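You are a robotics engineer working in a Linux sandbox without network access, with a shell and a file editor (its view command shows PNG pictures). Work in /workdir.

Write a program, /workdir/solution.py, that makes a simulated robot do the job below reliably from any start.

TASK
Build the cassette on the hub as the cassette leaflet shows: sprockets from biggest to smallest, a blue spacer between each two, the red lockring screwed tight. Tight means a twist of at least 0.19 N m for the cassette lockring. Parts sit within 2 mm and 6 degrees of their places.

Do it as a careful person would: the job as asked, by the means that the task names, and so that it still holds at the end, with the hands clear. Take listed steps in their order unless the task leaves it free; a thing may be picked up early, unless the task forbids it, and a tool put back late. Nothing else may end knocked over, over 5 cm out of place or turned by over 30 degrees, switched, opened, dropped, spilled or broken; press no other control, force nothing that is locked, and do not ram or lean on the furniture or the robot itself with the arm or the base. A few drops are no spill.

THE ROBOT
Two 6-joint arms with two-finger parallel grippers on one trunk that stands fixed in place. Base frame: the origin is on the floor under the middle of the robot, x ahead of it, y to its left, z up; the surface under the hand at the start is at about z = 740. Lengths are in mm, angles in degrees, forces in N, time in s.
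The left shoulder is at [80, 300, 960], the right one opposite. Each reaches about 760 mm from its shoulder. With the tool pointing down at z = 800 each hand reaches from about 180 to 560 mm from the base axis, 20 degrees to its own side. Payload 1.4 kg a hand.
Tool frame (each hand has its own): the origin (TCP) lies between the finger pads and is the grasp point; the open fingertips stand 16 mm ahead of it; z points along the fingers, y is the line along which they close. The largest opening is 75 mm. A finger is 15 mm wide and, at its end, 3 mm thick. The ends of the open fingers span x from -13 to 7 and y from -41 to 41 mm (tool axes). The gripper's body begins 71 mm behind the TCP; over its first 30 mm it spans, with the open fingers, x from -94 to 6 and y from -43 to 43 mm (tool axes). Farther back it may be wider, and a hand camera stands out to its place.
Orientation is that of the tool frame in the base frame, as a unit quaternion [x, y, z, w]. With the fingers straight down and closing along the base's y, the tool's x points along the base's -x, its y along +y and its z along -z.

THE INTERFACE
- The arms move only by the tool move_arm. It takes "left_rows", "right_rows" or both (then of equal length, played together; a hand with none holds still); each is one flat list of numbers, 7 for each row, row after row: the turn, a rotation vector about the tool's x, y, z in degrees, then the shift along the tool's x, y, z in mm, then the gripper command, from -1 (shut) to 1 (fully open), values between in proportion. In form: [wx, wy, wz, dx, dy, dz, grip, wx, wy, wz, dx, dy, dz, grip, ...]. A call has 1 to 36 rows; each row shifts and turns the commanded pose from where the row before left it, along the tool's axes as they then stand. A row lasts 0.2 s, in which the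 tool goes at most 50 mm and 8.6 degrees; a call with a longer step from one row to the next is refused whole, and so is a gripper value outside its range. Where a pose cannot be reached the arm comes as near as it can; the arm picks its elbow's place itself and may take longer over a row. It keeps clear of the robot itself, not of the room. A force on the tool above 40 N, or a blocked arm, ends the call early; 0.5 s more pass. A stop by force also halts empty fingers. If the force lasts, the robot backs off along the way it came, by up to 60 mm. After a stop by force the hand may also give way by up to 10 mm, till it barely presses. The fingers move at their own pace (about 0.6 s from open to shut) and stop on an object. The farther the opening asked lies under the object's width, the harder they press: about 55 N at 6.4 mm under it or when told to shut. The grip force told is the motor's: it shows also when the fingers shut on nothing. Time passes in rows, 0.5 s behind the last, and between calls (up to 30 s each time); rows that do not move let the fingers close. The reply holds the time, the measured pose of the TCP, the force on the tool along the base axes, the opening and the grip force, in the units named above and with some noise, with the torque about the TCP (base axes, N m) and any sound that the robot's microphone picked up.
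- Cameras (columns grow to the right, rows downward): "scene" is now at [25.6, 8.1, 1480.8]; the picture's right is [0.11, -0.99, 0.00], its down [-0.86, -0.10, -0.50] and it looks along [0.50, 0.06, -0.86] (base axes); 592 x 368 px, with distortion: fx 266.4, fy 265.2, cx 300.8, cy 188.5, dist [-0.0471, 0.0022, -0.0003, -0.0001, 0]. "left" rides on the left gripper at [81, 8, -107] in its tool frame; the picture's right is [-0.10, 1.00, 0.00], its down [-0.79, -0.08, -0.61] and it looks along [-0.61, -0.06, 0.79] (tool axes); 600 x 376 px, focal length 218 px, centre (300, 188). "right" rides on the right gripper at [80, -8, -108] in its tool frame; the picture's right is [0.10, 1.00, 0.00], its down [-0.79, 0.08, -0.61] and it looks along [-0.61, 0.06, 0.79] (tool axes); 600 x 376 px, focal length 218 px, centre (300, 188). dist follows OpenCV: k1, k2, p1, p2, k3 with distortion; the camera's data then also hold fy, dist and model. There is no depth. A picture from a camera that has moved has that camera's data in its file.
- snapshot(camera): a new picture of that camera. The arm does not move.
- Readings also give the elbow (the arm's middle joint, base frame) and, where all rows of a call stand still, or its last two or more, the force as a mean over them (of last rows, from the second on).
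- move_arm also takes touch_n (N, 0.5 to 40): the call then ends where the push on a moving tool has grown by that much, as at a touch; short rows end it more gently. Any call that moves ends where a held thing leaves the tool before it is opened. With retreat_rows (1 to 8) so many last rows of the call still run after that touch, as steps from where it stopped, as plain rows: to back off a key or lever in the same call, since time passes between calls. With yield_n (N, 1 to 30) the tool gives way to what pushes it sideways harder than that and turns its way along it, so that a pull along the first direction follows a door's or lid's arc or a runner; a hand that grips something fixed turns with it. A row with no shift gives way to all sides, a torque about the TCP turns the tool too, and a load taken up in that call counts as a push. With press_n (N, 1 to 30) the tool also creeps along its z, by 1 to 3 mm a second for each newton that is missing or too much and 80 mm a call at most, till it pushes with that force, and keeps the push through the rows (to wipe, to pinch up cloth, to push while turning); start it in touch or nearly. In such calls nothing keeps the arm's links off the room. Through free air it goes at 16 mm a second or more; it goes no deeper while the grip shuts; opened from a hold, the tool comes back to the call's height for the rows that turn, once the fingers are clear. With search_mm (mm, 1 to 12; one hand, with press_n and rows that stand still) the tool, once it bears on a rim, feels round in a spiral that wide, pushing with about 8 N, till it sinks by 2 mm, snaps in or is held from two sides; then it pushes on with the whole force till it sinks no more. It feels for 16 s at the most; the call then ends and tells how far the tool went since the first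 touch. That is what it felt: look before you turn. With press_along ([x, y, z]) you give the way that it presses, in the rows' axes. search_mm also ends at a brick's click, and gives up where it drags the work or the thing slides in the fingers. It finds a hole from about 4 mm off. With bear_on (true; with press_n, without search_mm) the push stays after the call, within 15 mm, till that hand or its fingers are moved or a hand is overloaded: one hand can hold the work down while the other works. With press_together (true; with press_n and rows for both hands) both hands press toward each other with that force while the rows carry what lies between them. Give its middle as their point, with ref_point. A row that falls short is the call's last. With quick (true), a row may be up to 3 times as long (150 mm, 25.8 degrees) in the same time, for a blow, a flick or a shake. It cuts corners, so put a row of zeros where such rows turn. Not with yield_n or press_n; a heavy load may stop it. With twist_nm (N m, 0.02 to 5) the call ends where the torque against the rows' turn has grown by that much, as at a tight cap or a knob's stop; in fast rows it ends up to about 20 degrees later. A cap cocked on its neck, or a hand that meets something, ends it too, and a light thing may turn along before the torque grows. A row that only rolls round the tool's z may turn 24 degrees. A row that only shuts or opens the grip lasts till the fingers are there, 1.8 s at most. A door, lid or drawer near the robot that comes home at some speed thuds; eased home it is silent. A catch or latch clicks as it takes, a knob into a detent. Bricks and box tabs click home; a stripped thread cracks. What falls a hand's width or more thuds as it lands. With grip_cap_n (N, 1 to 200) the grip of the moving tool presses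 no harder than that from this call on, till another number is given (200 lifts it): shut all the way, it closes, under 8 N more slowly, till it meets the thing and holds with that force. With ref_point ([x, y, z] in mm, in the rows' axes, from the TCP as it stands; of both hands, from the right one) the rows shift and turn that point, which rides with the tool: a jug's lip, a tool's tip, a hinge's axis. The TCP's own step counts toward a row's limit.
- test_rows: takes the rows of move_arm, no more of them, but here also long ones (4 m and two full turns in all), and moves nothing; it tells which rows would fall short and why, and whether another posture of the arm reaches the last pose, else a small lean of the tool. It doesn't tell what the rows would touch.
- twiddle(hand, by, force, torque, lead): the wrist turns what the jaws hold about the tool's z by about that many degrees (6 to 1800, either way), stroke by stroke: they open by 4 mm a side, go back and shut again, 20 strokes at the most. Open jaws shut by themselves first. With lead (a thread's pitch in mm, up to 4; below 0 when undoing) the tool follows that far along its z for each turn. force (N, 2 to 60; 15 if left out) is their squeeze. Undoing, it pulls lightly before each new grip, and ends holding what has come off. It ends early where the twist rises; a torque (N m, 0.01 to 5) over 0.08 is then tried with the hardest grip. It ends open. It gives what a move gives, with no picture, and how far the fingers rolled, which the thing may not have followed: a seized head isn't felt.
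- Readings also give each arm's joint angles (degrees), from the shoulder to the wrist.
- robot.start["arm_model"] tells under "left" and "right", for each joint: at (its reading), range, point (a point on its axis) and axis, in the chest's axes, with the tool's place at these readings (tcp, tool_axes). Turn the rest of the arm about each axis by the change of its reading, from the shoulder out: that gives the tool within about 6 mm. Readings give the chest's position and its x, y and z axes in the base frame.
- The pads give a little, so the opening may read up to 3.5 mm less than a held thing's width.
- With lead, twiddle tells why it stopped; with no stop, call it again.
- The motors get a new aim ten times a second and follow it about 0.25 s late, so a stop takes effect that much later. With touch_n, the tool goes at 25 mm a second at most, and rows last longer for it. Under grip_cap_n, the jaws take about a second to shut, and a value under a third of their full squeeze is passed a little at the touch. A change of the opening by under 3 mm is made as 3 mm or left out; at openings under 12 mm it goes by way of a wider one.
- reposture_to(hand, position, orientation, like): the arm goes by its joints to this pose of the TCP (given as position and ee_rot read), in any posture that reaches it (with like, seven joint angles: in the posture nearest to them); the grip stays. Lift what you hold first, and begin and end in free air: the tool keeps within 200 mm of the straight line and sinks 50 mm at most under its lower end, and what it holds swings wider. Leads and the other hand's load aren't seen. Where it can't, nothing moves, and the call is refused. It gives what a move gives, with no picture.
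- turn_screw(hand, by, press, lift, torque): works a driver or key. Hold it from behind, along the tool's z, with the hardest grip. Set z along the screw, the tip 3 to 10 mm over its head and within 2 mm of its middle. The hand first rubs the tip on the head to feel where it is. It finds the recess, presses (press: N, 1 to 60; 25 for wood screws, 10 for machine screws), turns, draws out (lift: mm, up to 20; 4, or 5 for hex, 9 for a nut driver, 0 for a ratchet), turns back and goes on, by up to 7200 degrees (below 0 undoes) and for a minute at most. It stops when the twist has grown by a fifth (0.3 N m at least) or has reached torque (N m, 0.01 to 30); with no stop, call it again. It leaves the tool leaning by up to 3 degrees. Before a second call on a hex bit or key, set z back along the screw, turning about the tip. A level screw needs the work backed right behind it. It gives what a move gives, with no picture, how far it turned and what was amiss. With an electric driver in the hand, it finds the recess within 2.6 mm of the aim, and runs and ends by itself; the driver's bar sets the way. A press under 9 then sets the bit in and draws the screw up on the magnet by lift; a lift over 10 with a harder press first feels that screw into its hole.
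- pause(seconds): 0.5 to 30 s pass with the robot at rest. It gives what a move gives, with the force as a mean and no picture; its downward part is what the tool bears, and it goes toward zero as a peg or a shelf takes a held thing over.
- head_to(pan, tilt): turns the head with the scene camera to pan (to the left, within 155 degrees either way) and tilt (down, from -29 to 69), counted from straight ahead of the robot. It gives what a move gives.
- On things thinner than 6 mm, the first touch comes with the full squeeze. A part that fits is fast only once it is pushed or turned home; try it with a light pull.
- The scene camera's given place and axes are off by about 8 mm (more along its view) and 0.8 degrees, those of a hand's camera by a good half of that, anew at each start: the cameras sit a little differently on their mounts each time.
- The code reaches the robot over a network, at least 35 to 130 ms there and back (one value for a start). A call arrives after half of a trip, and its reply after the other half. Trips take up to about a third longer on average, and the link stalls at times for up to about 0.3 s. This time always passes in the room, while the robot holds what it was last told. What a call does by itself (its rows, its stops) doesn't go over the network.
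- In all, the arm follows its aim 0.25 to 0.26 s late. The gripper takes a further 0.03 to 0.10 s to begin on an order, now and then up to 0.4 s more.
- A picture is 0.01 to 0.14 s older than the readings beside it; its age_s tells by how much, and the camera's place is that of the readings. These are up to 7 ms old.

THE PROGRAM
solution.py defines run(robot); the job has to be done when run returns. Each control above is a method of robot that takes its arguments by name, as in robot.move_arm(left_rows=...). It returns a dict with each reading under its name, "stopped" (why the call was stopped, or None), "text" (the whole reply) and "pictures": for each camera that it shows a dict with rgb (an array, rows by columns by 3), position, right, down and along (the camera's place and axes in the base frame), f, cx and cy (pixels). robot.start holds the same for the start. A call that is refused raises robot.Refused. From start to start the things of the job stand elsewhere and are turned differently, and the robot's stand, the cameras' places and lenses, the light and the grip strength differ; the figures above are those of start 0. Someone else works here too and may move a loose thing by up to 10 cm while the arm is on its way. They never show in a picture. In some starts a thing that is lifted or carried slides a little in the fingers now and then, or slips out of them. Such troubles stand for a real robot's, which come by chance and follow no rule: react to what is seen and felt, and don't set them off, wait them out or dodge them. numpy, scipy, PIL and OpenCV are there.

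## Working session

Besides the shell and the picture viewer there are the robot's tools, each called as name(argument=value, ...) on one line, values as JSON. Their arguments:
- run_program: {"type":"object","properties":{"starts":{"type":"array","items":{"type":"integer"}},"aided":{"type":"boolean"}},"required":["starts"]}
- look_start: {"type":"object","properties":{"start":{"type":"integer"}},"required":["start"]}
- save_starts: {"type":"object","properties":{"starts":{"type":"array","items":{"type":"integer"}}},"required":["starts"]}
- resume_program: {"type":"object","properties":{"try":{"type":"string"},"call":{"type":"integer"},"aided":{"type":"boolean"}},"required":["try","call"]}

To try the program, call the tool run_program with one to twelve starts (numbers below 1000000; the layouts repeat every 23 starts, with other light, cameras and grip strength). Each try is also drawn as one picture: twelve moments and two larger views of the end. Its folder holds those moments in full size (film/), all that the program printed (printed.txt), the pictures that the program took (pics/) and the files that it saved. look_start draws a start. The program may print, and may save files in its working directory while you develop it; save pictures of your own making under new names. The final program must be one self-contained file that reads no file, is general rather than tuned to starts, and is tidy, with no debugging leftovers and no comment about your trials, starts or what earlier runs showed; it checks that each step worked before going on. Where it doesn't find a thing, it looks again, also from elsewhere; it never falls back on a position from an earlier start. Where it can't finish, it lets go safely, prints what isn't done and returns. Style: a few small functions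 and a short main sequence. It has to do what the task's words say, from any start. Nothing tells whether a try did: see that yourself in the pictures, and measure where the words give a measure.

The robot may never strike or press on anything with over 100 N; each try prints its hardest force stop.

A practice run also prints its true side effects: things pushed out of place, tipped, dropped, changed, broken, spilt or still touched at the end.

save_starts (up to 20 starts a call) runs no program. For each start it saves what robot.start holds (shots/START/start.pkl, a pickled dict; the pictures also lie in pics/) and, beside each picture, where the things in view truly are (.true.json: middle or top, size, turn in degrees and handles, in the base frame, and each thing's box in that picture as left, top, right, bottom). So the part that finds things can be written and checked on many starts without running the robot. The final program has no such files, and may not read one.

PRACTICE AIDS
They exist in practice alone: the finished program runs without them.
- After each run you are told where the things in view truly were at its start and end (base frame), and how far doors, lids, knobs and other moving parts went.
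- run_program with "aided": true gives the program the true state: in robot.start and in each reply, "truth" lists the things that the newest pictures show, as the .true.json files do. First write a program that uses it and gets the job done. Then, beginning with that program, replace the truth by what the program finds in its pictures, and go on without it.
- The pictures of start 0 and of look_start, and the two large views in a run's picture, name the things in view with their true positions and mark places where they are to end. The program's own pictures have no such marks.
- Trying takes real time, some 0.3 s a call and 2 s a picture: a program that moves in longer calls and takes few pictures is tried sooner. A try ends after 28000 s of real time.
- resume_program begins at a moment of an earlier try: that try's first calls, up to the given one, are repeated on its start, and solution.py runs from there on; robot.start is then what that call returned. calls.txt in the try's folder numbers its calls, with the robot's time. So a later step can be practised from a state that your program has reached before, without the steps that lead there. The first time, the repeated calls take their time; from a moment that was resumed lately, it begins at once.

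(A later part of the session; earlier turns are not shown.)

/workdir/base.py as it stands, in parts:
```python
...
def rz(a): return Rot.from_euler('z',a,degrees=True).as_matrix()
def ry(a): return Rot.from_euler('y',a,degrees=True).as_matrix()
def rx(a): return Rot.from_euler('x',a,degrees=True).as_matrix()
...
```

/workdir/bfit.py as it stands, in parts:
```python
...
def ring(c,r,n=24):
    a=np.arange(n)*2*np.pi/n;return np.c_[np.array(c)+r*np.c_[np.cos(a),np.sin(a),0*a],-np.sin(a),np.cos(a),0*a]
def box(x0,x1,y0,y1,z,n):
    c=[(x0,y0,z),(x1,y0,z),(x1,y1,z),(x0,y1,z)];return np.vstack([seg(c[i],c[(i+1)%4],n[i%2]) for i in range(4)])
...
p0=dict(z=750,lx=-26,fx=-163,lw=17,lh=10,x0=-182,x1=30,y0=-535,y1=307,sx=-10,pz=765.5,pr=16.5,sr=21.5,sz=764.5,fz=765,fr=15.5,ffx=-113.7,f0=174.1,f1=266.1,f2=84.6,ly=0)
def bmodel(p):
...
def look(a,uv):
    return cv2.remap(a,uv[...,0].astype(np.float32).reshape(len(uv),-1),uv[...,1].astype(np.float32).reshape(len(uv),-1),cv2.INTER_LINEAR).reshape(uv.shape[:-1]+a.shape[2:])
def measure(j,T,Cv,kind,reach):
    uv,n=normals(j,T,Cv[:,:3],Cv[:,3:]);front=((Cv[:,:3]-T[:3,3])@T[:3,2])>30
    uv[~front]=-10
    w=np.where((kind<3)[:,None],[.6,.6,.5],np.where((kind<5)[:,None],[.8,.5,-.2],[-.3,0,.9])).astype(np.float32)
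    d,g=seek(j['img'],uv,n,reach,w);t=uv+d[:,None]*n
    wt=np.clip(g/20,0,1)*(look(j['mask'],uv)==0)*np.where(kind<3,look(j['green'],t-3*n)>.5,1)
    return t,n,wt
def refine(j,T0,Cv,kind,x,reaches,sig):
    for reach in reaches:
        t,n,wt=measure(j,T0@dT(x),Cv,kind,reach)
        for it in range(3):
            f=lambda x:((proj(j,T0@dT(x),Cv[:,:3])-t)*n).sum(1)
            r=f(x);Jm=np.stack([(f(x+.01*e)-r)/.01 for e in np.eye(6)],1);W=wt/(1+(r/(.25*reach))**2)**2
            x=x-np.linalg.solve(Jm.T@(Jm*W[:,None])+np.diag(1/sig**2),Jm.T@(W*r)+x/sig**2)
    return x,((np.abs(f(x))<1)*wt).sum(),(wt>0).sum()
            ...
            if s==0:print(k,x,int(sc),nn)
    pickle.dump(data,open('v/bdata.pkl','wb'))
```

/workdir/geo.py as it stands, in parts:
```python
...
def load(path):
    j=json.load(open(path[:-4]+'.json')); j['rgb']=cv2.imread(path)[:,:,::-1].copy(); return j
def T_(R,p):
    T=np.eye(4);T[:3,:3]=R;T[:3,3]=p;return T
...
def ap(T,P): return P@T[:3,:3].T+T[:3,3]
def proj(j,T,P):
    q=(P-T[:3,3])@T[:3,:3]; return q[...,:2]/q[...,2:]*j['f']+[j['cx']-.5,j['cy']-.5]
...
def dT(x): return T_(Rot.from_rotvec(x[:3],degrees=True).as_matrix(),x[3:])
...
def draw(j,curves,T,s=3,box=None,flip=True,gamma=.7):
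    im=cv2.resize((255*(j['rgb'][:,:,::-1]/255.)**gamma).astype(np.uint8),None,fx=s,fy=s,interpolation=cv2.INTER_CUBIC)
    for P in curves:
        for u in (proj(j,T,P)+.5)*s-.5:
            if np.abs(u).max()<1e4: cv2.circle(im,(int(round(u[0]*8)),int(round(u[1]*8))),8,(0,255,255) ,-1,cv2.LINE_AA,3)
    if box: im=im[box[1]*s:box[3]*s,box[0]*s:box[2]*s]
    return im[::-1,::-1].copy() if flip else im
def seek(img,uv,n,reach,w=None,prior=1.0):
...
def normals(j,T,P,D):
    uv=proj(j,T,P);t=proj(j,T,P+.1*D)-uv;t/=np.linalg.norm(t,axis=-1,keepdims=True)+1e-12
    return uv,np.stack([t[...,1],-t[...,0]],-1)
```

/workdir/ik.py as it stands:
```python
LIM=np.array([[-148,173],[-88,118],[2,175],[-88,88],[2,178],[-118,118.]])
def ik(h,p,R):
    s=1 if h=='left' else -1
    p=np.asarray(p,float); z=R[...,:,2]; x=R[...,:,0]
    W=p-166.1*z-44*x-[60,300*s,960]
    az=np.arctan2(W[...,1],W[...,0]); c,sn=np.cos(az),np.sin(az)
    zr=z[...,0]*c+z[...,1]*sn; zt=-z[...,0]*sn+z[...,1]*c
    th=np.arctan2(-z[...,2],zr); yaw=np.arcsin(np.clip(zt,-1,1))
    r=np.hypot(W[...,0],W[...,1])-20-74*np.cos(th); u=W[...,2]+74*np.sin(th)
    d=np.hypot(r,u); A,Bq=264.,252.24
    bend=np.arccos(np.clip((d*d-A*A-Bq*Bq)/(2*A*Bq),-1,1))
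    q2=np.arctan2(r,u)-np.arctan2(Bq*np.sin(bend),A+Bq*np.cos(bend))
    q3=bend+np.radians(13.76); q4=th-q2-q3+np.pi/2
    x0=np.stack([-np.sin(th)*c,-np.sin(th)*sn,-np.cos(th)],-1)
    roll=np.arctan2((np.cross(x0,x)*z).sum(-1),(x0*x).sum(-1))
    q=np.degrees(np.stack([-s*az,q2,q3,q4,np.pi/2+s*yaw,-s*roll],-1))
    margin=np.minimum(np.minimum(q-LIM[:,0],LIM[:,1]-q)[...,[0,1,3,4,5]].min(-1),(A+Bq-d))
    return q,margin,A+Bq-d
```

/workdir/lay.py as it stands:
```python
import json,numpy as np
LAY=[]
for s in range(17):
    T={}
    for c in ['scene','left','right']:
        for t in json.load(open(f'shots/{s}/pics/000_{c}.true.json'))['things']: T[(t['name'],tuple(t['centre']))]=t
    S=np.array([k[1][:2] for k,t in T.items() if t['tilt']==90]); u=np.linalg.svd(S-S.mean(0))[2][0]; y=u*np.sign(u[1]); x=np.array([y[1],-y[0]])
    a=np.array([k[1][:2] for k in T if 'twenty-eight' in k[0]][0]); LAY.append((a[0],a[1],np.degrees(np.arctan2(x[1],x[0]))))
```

```bash
cd /workdir; cat > bba.py <<'E'
from bfit import *
data=pickle.load(open('v/bdata.pkl','rb'));p=np.array(list(p0.values()),float);pp=p.copy()
keys=sorted({(d['s'],d['h']) for d in data});NP=len(p);g=np.r_[p,np.zeros(3*len(keys))]
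def pj(d,g,Cv,x):
    k=NP+3*keys.index((d['s'],d['h']));j={'f':217.6+g[k],'cx':300+g[k+1],'cy':188+g[k+2]}
    return proj(j,d['T']@dT(x),Cv[:,:3]),j
for reach in(4,3,2,2,1.5):
    Cv,kind=bmodel(g[:NP]);H=np.zeros((len(g),)*2);b=np.zeros(len(g));keep=[];CV=[bmodel((g+.01*e)[:NP])[0] for e in np.eye(len(g))];rs=[]
    for d in data:
        d['j'].update(pj(d,g,Cv,np.zeros(6))[1]);t,n,wt=measure(d['j'],d['T'],Cv,kind,reach)
        f=lambda g,C,x:((pj(d,g,C,x)[0]-t)*n).sum(1);z6=np.zeros(6);r=f(g,Cv,z6)
        A=np.stack([(f(g+.01*e,C,z6)-r)/.01 for e,C in zip(np.eye(len(g)),CV)],1);Bm=np.stack([(f(g,Cv,.01*e)-r)/.01 for e in np.eye(6)],1)
        W=wt/(1+(r/(.3*reach))**2)**2;Vi=np.linalg.inv(Bm.T@(Bm*W[:,None])+1e-3*np.eye(6));U=A.T@(Bm*W[:,None]);v=Bm.T@(W*r)
        H+=A.T@(A*W[:,None])-U@Vi@U.T;b+=A.T@(W*r)-U@Vi@v;keep.append((Vi,U,v));rs.append(np.c_[r,wt,kind])
    pr=np.full(len(g),.01);pr[list(p0).index('sz')]=1e4
    dg=-np.linalg.solve(H+np.diag(pr),b+pr*(g-np.r_[pp,np.zeros(3*len(keys))]));g+=dg
    for d,(Vi,U,v) in zip(data,keep): d['T']=d['T']@dT(-Vi@(v+U.T@dg))
    rs=np.vstack(rs);print([round(float(np.median(np.abs(rs[(rs[:,1]>.5)&(rs[:,2]==k),0]))),2) for k in range(6)])
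print({k:round(float(v),2) for k,v in zip(p0,g)});print(keys,g[NP:].reshape(-1,3))
pickle.dump((data,g),open('v/bdata2.pkl','wb'))
ims=[]
for i in(1,2,3,4):
    d=data[i];j=d['j'];c=np.array([-125,-114,0.]);v=(c-d['T'][:3,3])*[1,1,0];v/=np.linalg.norm(v);u=np.array([v[1],-v[0],0])
    Z,U=np.meshgrid(np.arange(925,745,-.2),np.arange(-35,35,.2),indexing='ij');uv=proj(j,d['T'],c+U[...,None]*u+Z[...,None]*[0,0,1]).astype(np.float32)
    im=cv2.remap((255*(j['rgb'][:,:,::-1]/255)**.6).astype(np.uint8),uv[...,0],uv[...,1],cv2.INTER_CUBIC)
    for z in range(920,745,-10): cv2.putText(im,f'-{z}',(0,(925-z)*5+3),0,.35,(0,255,255))
    for k in range(-30,31,10): cv2.line(im,((k+35)*5,0),((k+35)*5,900),(0,255,255) if k==0 else (90,140,140))
    ims.append(im)
cv2.imwrite('v/a.png',np.hstack(ims))
E
time python3 bba.py
```

```text
[0.44, 0.15, 0.4, 0.44, 1.33, 0.66]
[0.25, 0.13, 0.24, 0.27, 0.98, 0.32]
[0.19, 0.12, 0.19, 0.21, 0.72, 0.27]
[0.16, 0.12, 0.18, 0.2, 0.7, 0.27]
[0.15, 0.11, 0.16, 0.19, 0.58, 0.27]
{'z': 752.07, 'lx': -29.34, 'fx': -164.03, 'lw': 17.27, 'lh': 9.25, 'x0': -182.94, 'x1': 29.67, 'y0': -536.07, 'y1': 306.91, 'sx': -10.92, 'pz': 765.56, 'pr': 16.06, 'sr': 22.21, 'sz': 764.5, 'fz': 766.12, 'fr': 14.57, 'ffx': -114.67, 'f0': 173.75, 'f1': 265.98, 'f2': 84.13, 'ly': -0.38}
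[(0, 'left'), (0, 'right'), (4, 'left'), (4, 'right'), (6, 'left'), (6, 'right')] [[-2.31 -0.56 -2.22]
 [ 0.22  0.26  0.26]
 [-2.38 -1.   -2.94]
 [-0.6   0.23 -0.97]
 [-2.09  0.31 -3.32]
 [ 0.02  0.14  0.13]]
real	0m4.556s
user	0m3.160s
sys	0m1.354s
```

View /workdir/v/a.png

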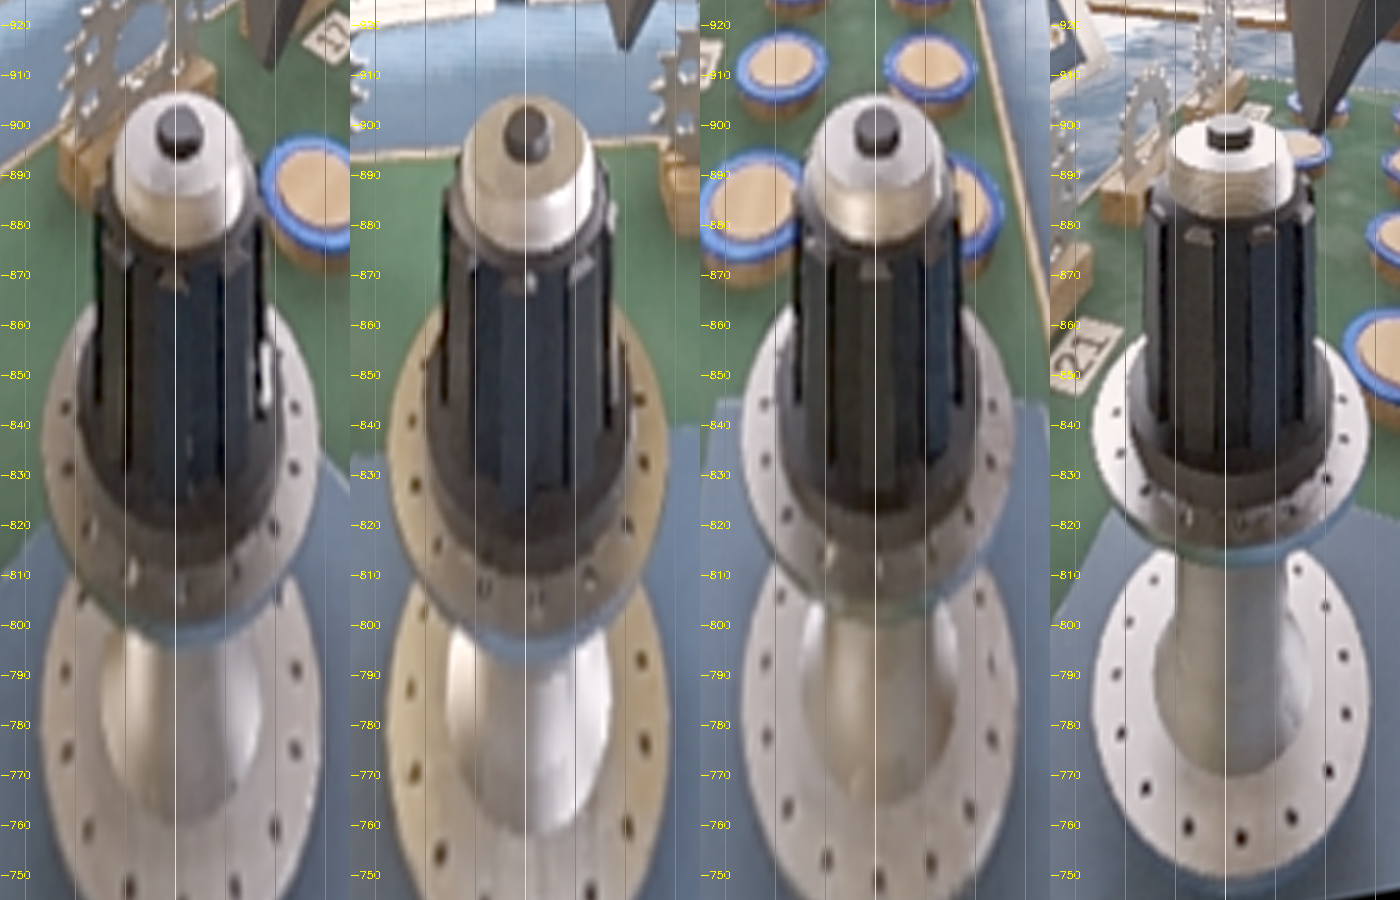

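```bash
cd /workdir; sed -i 's/pr=np.full(len(g),.01);/pr=np.full(len(g),.01);pr[NP:]=1e6;pr[16:20]=1e4;/' bba.py; sed -i 's/    return t,n,wt$/    return t,n,wt*(kind!=4)/' bfit.py; python3 bba.py | tail -8 | head -2
cat > arm.py <<'E'
from bfit import *
data,g=pickle.load(open('v/bdata2.pkl','rb'))
def fk(h,q):
    s=1 if h=='left' else -1
    T=T_(rz(-s*q[0]),[60,300*s,960])@T_(ry(q[1]),[20,0,0])@T_(ry(q[2]-90),[0,0,264])@T_(ry(q[3]),[245,0,60])@T_(rz(s*(q[4]-90)),[74,0,0])@T_(rx(-s*q[5]),[0,0,0])
    return T@T_(ry(90),[166.1,0,-44])
for key in sorted({(d['s'],d['h']) for d in data}):
    D=[d for d in data if (d['s'],d['h'])==key];h=key[1]
    for d in D:
        d['q']=ik(h,d['Tt'][:3,3],d['Tt'][:3,:3])[0];d['true']=d['B']@d['T']@np.linalg.inv(d['M'])
    def err(x,mode):
        r=[]
        for d in D:
            q=d['q'];a2=np.radians(q[1]);a3=np.radians(q[1]+q[2]-103.76);a4=np.radians(q[1]+q[2]+q[3]-90)
            t4=np.cos(a4);t3=np.cos(a3)+.3*t4;t2=np.sin(a2)+.7*t3
            T=fk(h,q+x[:6]+mode*np.array([0,x[6]*t2,x[7]*t3,x[8]*t4,0,0]))
            r.append(np.r_[d['true'][:3,3]-T[:3,3],3*Rot.from_matrix(d['true'][:3,:3]@T[:3,:3].T).as_rotvec(degrees=True)])
        return np.array(r)
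    print(key,'raw',err(np.zeros(9),0).mean(0)/[1,1,1,3,3,3],err(np.zeros(9),0).std(0)/[1,1,1,3,3,3])
    for mode in(0,1):
        s=least_squares(lambda x:np.r_[err(x,mode).ravel(),x*.1],np.zeros(9));print('   ',s.x,np.sqrt((err(s.x,mode)**2).mean(0))/[1,1,1,3,3,3])
E
python3 arm.py
```

```text
[0.13, 0.11, 0.18, 0.19, nan, 0.26]
{'z': 752.05, 'lx': -29.28, 'fx': -164.0, 'lw': 17.29, 'lh': 9.24, 'x0': -182.9, 'x1': 29.88, 'y0': -536.12, 'y1': 306.98, 'sx': -10.81, 'pz': 765.56, 'pr': 16.06, 'sr': 22.21, 'sz': 764.5, 'fz': 765.0, 'fr': 15.5, 'ffx': -113.7, 'f0': 174.1, 'f1': 266.1, 'f2': 84.6, 'ly': -0.4}
(0, 'left') raw [-0.91  2.81 -2.98  1.27  3.59  1.67] [2.51 5.93 3.83 1.44 0.58 0.17]
    [-0.13  2.43 -3.56  5.    1.03  1.33  0.    0.    0.  ] [3.18 4.88 2.11 0.41 0.46 0.15]
    [-0.13  3.46 -4.14  4.53  1.03  1.33 -0.96  0.54  1.41] [3.06 4.84 1.67 0.41 0.49 0.15]
(0, 'right') raw [-2.83  0.12  4.25 -0.26 -1.9   0.44] [1.13 1.47 1.15 0.35 0.23 0.2 ]
    [ 0.5  -1.96  2.35 -1.97  0.85 -0.33  0.    0.    0.  ] [1.15 1.67 1.73 0.19 0.26 0.14]
    [ 0.5  -3.8   2.29 -2.23  0.84 -0.33  1.47  0.14  0.64] [0.96 1.68 0.88 0.17 0.28 0.14]
(4, 'left') raw [-2.25 -1.61  3.73  0.09 -1.73 -1.67] [1.34 1.63 1.44 0.47 0.32 0.16]
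    [ 0.39 -1.7   2.07 -1.92 -0.07 -1.44  0.    0.    0.  ] [0.95 1.77 1.9  0.38 0.29 0.15]
    [ 0.38 -4.01  2.3  -2.19 -0.07 -1.44  1.94 -0.21  0.83] [0.93 1.77 0.95 0.33 0.27 0.15]
(4, 'right') raw [-1.93 -2.22  1.   -1.9  -0.08  1.17] [1.2  2.2  1.64 0.35 0.59 0.38]
    [ 0.5  -0.26  0.07  0.69  1.48 -1.37  0.    0.    0.  ] [0.89 1.9  1.52 0.32 0.18 0.15]
    [ 0.5  -1.68  0.09  0.31  1.48 -1.38  1.25  0.03  1.09] [0.83 1.79 0.74 0.28 0.22 0.15]
(6, 'left') raw [-3.75 -2.08  4.82  0.56 -2.18  2.75] [1.43 2.37 1.57 0.78 0.58 0.25]
    [ 1.24 -2.07  2.51 -2.11  2.85  3.19  0.    0.    0.  ] [1.14 2.41 2.01 0.31 0.41 0.19]
    [ 1.24 -4.21  3.21 -2.37  2.85  3.19  1.73 -0.69  0.86] [1.17 2.38 1.23 0.27 0.44 0.19]
(6, 'right') raw [-3.06 -0.17  4.05 -1.49 -1.28  1.17] [1.47 1.37 1.04 0.34 0.56 0.4 ]
    [ 0.81 -1.68  1.52 -0.86  1.49 -1.08  0.    0.    0.  ] [1.27 1.42 1.55 0.18 0.2  0.17]
    [ 0.81 -3.43  2.52 -1.14  1.48 -1.08  1.78 -1.06  0.98] [0.83 1.38 0.71 0.15 0.27 0.17]
numpy/_core/fromnumeric.py:3860: RuntimeWarning: Mean of empty slice.
  return _methods._mean(a, axis=axis, dtype=dtype,
numpy/_core/_methods.py:144: RuntimeWarning: invalid value encountered in scalar divide
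  ret = ret.dtype.type(ret / rcount)
```

```bash
cd /workdir; python3 - <<'E'
s=open('arm.py').read()
s=s.replace("T=fk(h,q+x[:6]+mode*np.array([0,x[6]*t2,x[7]*t3,x[8]*t4,0,0]))","T=fk(h,q+x[:6]+np.array([0,x[6]*t2,x[7]*t3,x[8]*t4,0,0]));T=T@T_(np.eye(3),x[9:12]*(mode>0));T=dT(x[12:18]*(mode>1))@T").replace("np.zeros(9)","np.zeros(18)").replace("mode in(0,1)","mode in(1,2)").replace("    print(key,'raw'","    if 0:print(key,'raw'").replace("print('   ',s.x,","print(key,s.x[:6+6*mode].round(1),")
open('arm2.py','w').write(s)
E
python3 arm2.py
```

```text
(0, 'left') [-0.2  3.6 -3.9  4.3  1.   1.2 -1.1  0.8  1.2 -2.  -0.7 -1.1] [2.76 4.89 1.65 0.4  0.49 0.15]
(0, 'left') [-3.7 -1.2  0.7  4.6  0.9  1.4  0.3 -0.4  0.7 -1.   0.1 -3.3  0.3 -0.3 -3.6  2.9  5.4 -9.6] [1.19 1.27 1.07 0.33 0.43 0.16]
(0, 'right') [ 0.5 -3.7  1.9 -2.   0.8 -0.3  1.5  0.1  0.6  1.9  0.1  0.1] [0.87 1.52 0.57 0.17 0.25 0.15]
(0, 'right') [-0.6 -0.7 -0.1 -1.7  0.6 -0.6  0.6  0.4  0.6  1.6  0.2 -1.   0.1 -0.6  0.8  0.2  0.3 -0.3] [0.61 0.91 0.43 0.12 0.16 0.14]
(4, 'left') [ 0.4 -3.7  1.9 -2.1 -0.1 -1.5  1.9 -0.2  0.7  1.4 -0.2 -0.4] [0.71 1.78 0.75 0.34 0.24 0.15]
(4, 'left') [-2.1 -0.7  0.5 -1.6 -0.6 -1.8  0.8 -0.1  0.8  1.2 -0.1 -0.2  0.2 -1.  -1.9  1.5  2.9 -2.2] [0.51 1.27 0.5  0.21 0.2  0.15]
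(4, 'right') [ 0.5 -0.8 -0.6  0.3  1.5 -1.4  0.9  0.4  0.6  1.6  0.2 -2. ] [0.76 1.54 0.6  0.29 0.18 0.15]
(4, 'right') [-3.4 -0.2  0.2  0.3  1.2 -1.4  0.6  0.3  0.6  1.9 -0.1 -1.4 -0.  -1.1  3.8  2.2 -2.9 -1.7] [0.39 0.81 0.3  0.12 0.12 0.15]
(6, 'left') [ 1.3 -3.3  2.4 -2.3  2.9  3.2  1.4 -0.4  0.3  1.7  0.6 -2.2] [1.25 2.12 1.05 0.29 0.41 0.19]
(6, 'left') [-0.9  0.2  0.3 -1.7  2.2  2.8  0.2 -0.1  0.4  1.4  0.7 -2.3  0.1 -1.  -1.5  0.9  2.  -2.2] [0.93 1.38 1.03 0.17 0.37 0.2 ]
(6, 'right') [ 0.8 -2.   1.6 -1.4  1.5 -1.1  1.  -0.4  0.2  1.3  0.  -3.6] [0.71 1.04 0.48 0.16 0.2  0.17]
(6, 'right') [-0.6 -0.7  0.5 -1.5  1.3 -1.5  0.5  0.4  0.7  1.9 -0.1 -1.1  0.1 -0.4  0.9 -0.4  3.   2.7] [0.39 0.85 0.37 0.11 0.16 0.16]
```

```bash
cd /workdir
cat > t5.py <<'E'
from bfit import *
data,g=pickle.load(open('v/bdata2.pkl','rb'))
def rect(d,c,u,v,r,n=340,gam=.7):
    a=(np.arange(n)+.5)/n*2*r-r;U,V=np.meshgrid(a,-a);uv=proj(d['j'],d['T'],np.array(c)+U[...,None]*np.array(u)+V[...,None]*np.array(v)).astype(np.float32)
    im=cv2.remap((255*(d['j']['rgb'][:,:,::-1]/255)**gam).astype(np.uint8),uv[...,0],uv[...,1],cv2.INTER_CUBIC)
    cv2.line(im,(n//2,0),(n//2,n),(0,255,255));cv2.line(im,(0,n//2),(n,n//2),(0,255,255))
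    for k in range(10,int(r),10): cv2.circle(im,(int(n/2+k/r*n/2),n//2),2,(0,0,255),-1)
    return im
L=[rect(data[i],c,(0,-1,0),(0,0,1),r) for i,c,r in[(17,(-1,0,811),62),(15,(-1,248,805),62),(16,(-1,126,793),50),(36,(-1,-459,801),62),(38,(-1,-218,797),50),(37,(-1,-336,789),50)]]
L+=[rect(data[i],c,(0,-1,0),(1,0,0),r) for i,c,r in[(10,(-113.7,174.1,764),36),(11,(-113.7,266.1,764),36),(8,(-113.7,84.6,764),36),(9,(-113.7,5,770),36),(30,(-151,-319.5,764.5),36),(2,(-125,-114.7,884),30)]]
cv2.imwrite('v/a.png',np.vstack([np.hstack(L[i:i+4]) for i in(0,4,8)]))
E
python3 t5.py
```

```text
(no output)
```

View /workdir/v/a.png

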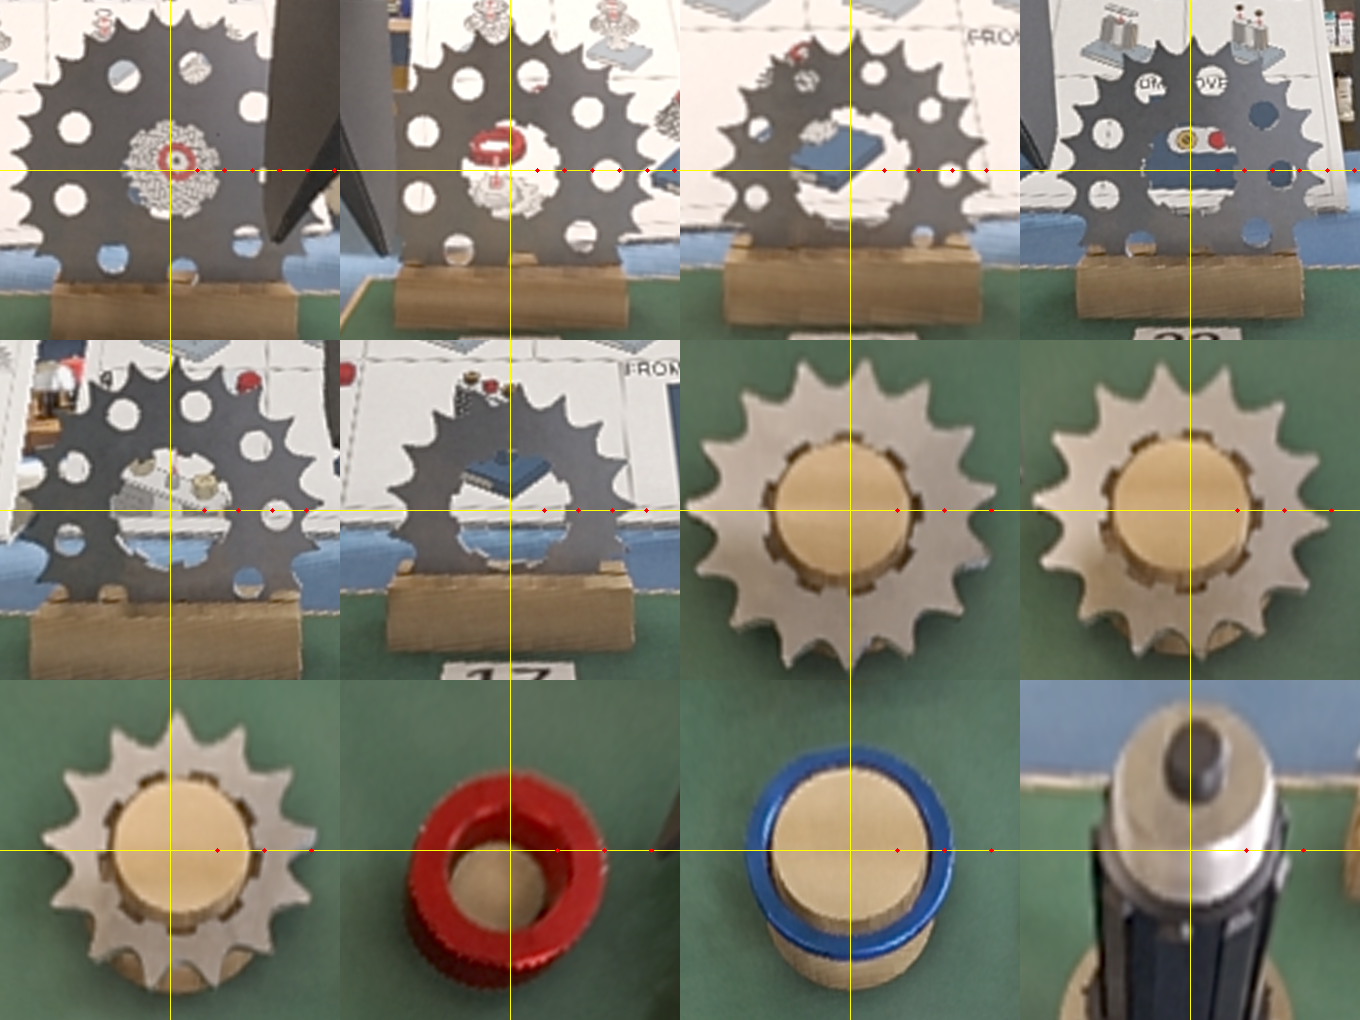

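```bash
cd /workdir; cat > t6.py <<'E'
from bfit import *
data,g=pickle.load(open('v/bdata2.pkl','rb'))
def polar(d,T,rr,n=720):
    a=np.arange(n)*2*np.pi/n;P=np.stack([rr[:,None]*np.cos(a),rr[:,None]*np.sin(a),0*rr[:,None]*a],-1)
    return look(d['j']['img'],proj(d['j'],d['T'],ap(T,P))),a
RS=np.array([[0,0,-1],[-1,0,0],[0,1,0.]])
def outline(N,ph,root,tip,pw,ts=(-.75,-.5,-.2,.2,.5,.75)):
    R=6.35/np.sin(np.pi/N);t=np.array(ts)[None];f=lambda t:(R+root+(tip-root)*np.abs(t)**pw)[...,None]*np.stack([np.cos(a:=np.radians(ph)+(np.arange(N)[:,None]+.5+t/2)*2*np.pi/N),np.sin(a),0*a],-1)
    P=f(t).reshape(-1,3);D=f(t+.01).reshape(-1,3)-P;return np.c_[P,D/np.linalg.norm(D,axis=1)[:,None]]
def bore(ph,ri,ro,w):
    L=[]
    for k in range(9):
        Q=rz(ph+40*k);Q2=rz(ph+40*k+20)
        L+=[np.r_[Q@[ro,0,0],Q@[0,1,0]],np.r_[Q2@[ri,0,0],Q2@[0,1,0]]]+[np.r_[Q@[(ri+ro)/2-.2,s*w,0],Q@[1,0,0]] for s in(1,-1)]
    return np.array(L)
def holes(ph,R,r): return np.vstack([ring(rz(ph+40*k)@[R,0,0],r,8) for k in range(9)])
for N,I,c in[(28,[17],(-1,0,811)),(25,[15,14],(-1,248,805)),(19,[16],(-1,126,793)),(23,[36],(-1,-459,801)),(21,[38],(-1,-218,797)),(17,[37],(-1,-336,789)),(15,[10],(-113.7,174.1,764)),(14,[11,12],(-113.7,266.1,764)),(13,[8,9],(-113.7,84.6,764))]:
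  for i in [k+o for k in I[:1] for o in(0,42,84)]:
    d=data[i];T=T_(RS if N>15 else np.eye(3),c);R=6.35/np.sin(np.pi/N)
    def phase(r,k):
        v,a=polar(d,T,np.array(r));ref=np.median(polar(d,T,np.array([19.5,20.]))[0].reshape(-1,3),0);v=np.linalg.norm(v-ref,axis=-1).clip(0,60).mean(0)
        return np.degrees(np.angle((v*np.exp(1j*k*a)).sum()))/k
    tp=phase([R-1.5,R],N)+180/N;nph=phase([16.5,17.2],9);HR=(R+18)/2;hp=phase([HR],9)
    x=np.array([0,0,tp,-3.9,2.8,2.3,nph,16,18,2.8,hp,HR,5 if N>19 else 3.5])
    def mod(x):
        C=np.vstack([outline(N,*x[2:6]),bore(*x[6:10])]+([holes(*x[10:13])] if N>17 else []));P=ap(T,C[:,:3]+[x[0],x[1],0]);return P,C[:,3:]@T[:3,:3].T
    for reach in(3,2,2,1.5):
        P,D=mod(x);uv,n=normals(d['j'],d['T'],P,D);dd,gg=seek(d['j']['img'],uv,n,reach);t=uv+dd[:,None]*n;w=np.clip(gg/25,0,1)*(look(d['j']['mask'],uv)==0)*((P[:,2]>773)|(N<16))
        s=least_squares(lambda y:np.r_[((proj(d['j'],d['T'],mod(y)[0])-t)*n).sum(1)*w,(y-x)*.05],x,loss='cauchy',f_scale=.4);x=s.x
    x[2]%=360/N;x[6]%=40;x[10]%=40;print(N,x.round(1),np.median(np.abs(s.fun)).round(2))
E
python3 t6.py
```

```text
28 [ 0.3  0.1  6.7 -4.   3.5  2.5 16.6 16.  18.   3.5 36.7 38.2  5.6] 0.03
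28 [ 0.4  0.1  6.7 -3.9  3.5  2.5 16.8 16.  18.   3.5 36.6 38.2  5.5] 0.05
28 [ 0.3  0.1  6.6 -3.8  3.3  2.3 16.7 15.9 17.9  3.4 36.7 38.2  5.4] 0.05
25 [ 0.5  0.   3.1 -4.1  3.   2.5 17.  16.  18.   3.5 36.7 35.1  5.6] 0.03
25 [ 0.5 -0.1  3.2 -4.   3.2  2.3 16.7 15.9 17.9  3.5 36.7 35.1  5.5] 0.06
25 [ 0.5 -0.2  3.2 -3.9  3.3  2.3 16.9 15.8 17.8  3.3 36.8 35.   5.4] 0.06
19 [ 0.3  0.2 11.4 -4.1  2.8  2.2 17.1 16.  18.   3.6 36.7 29.1  3.3] 0.05
19 [ 0.4  0.1 11.5 -4.   3.3  2.2 16.6 15.9 18.   3.6 36.7 29.1  3.2] 0.05
19 [ 0.4  0.1 11.4 -4.   2.8  2.  16.5 15.8 17.8  3.5 36.8 29.2  3.2] 0.05
23 [ 0.3  0.  10.7 -4.   3.4  2.3 17.5 15.7 17.7  3.3 36.6 33.2  5.4] 0.08
23 [ 0.4  0.  10.7 -4.   2.9  2.4 18.  15.7 17.8  3.2 36.5 33.2  5.6] 0.08
23 [ 0.2  0.  10.6 -4.   3.1  2.3 16.7 15.8 18.1  3.4 36.6 33.2  5.5] 0.08
21 [ 0.4  0.1  2.5 -3.9  3.4  2.4 16.7 15.8 18.   3.5 36.6 31.2  4.5] 0.07
21 [ 0.6  0.2  2.5 -4.   3.8  2.6 16.4 16.  18.1  3.6 36.6 31.2  4.6] 0.06
21 [ 0.4  0.2  2.4 -4.   2.4  2.1 16.5 16.  18.   3.6 36.7 31.2  4.6] 0.08
17 [ 0.4  0.2  1.5 -3.9  3.6  2.4 16.9 16.  18.   3.2 21.5 26.3  3.5] 0.05
17 [ 0.4  0.2  1.3 -4.   3.   2.4 17.  16.1 18.1  3.4 17.4 26.3  3.5] 0.05
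17 [ 0.5  0.1  1.4 -4.   2.5  2.1 16.9 16.  18.   3.3 23.  26.3  3.5] 0.05
15 [-1.1  1.7 14.9 -3.7  4.5  2.4 35.1 15.5 17.4  3.1  5.7 24.3  3.5] 0.12
15 [-0.2 -2.  15.1 -3.6  4.6  2.4  2.  15.6 17.7  1.2 25.1 24.3  3.5] 0.09
15 [-0.9  1.9 14.8 -3.9  3.6  2.2 34.9 15.4 17.5  3.2 34.4 24.3  3.5] 0.08
14 [-0.3  2.   7.9 -3.6  4.4  2.4 28.  15.6 17.6  3.3  8.1 23.3  3.5] 0.06
14 [-0.1 -1.2  8.2 -3.5  4.5  2.3 28.1 15.8 17.8  3.4 11.3 23.3  3.5] 0.08
14 [-0.9  0.4  7.7 -4.   3.7  2.3 27.6 15.2 17.3  3.4 29.5 23.3  3.5] 0.08
13 [-0.4 -2.1  1.  -3.6  4.7  2.3 21.1 15.6 17.6  3.2 24.6 22.3  3.5] 0.07
13 [-0.1 -2.   1.1 -3.5  4.4  2.3 21.  15.8 17.7  3.3 39.  22.3  3.5] 0.08
13 [-0.3  1.9  0.9 -3.7  4.4  2.5 20.9 15.  17.6  3.3  3.9 22.3  3.5] 0.08
```

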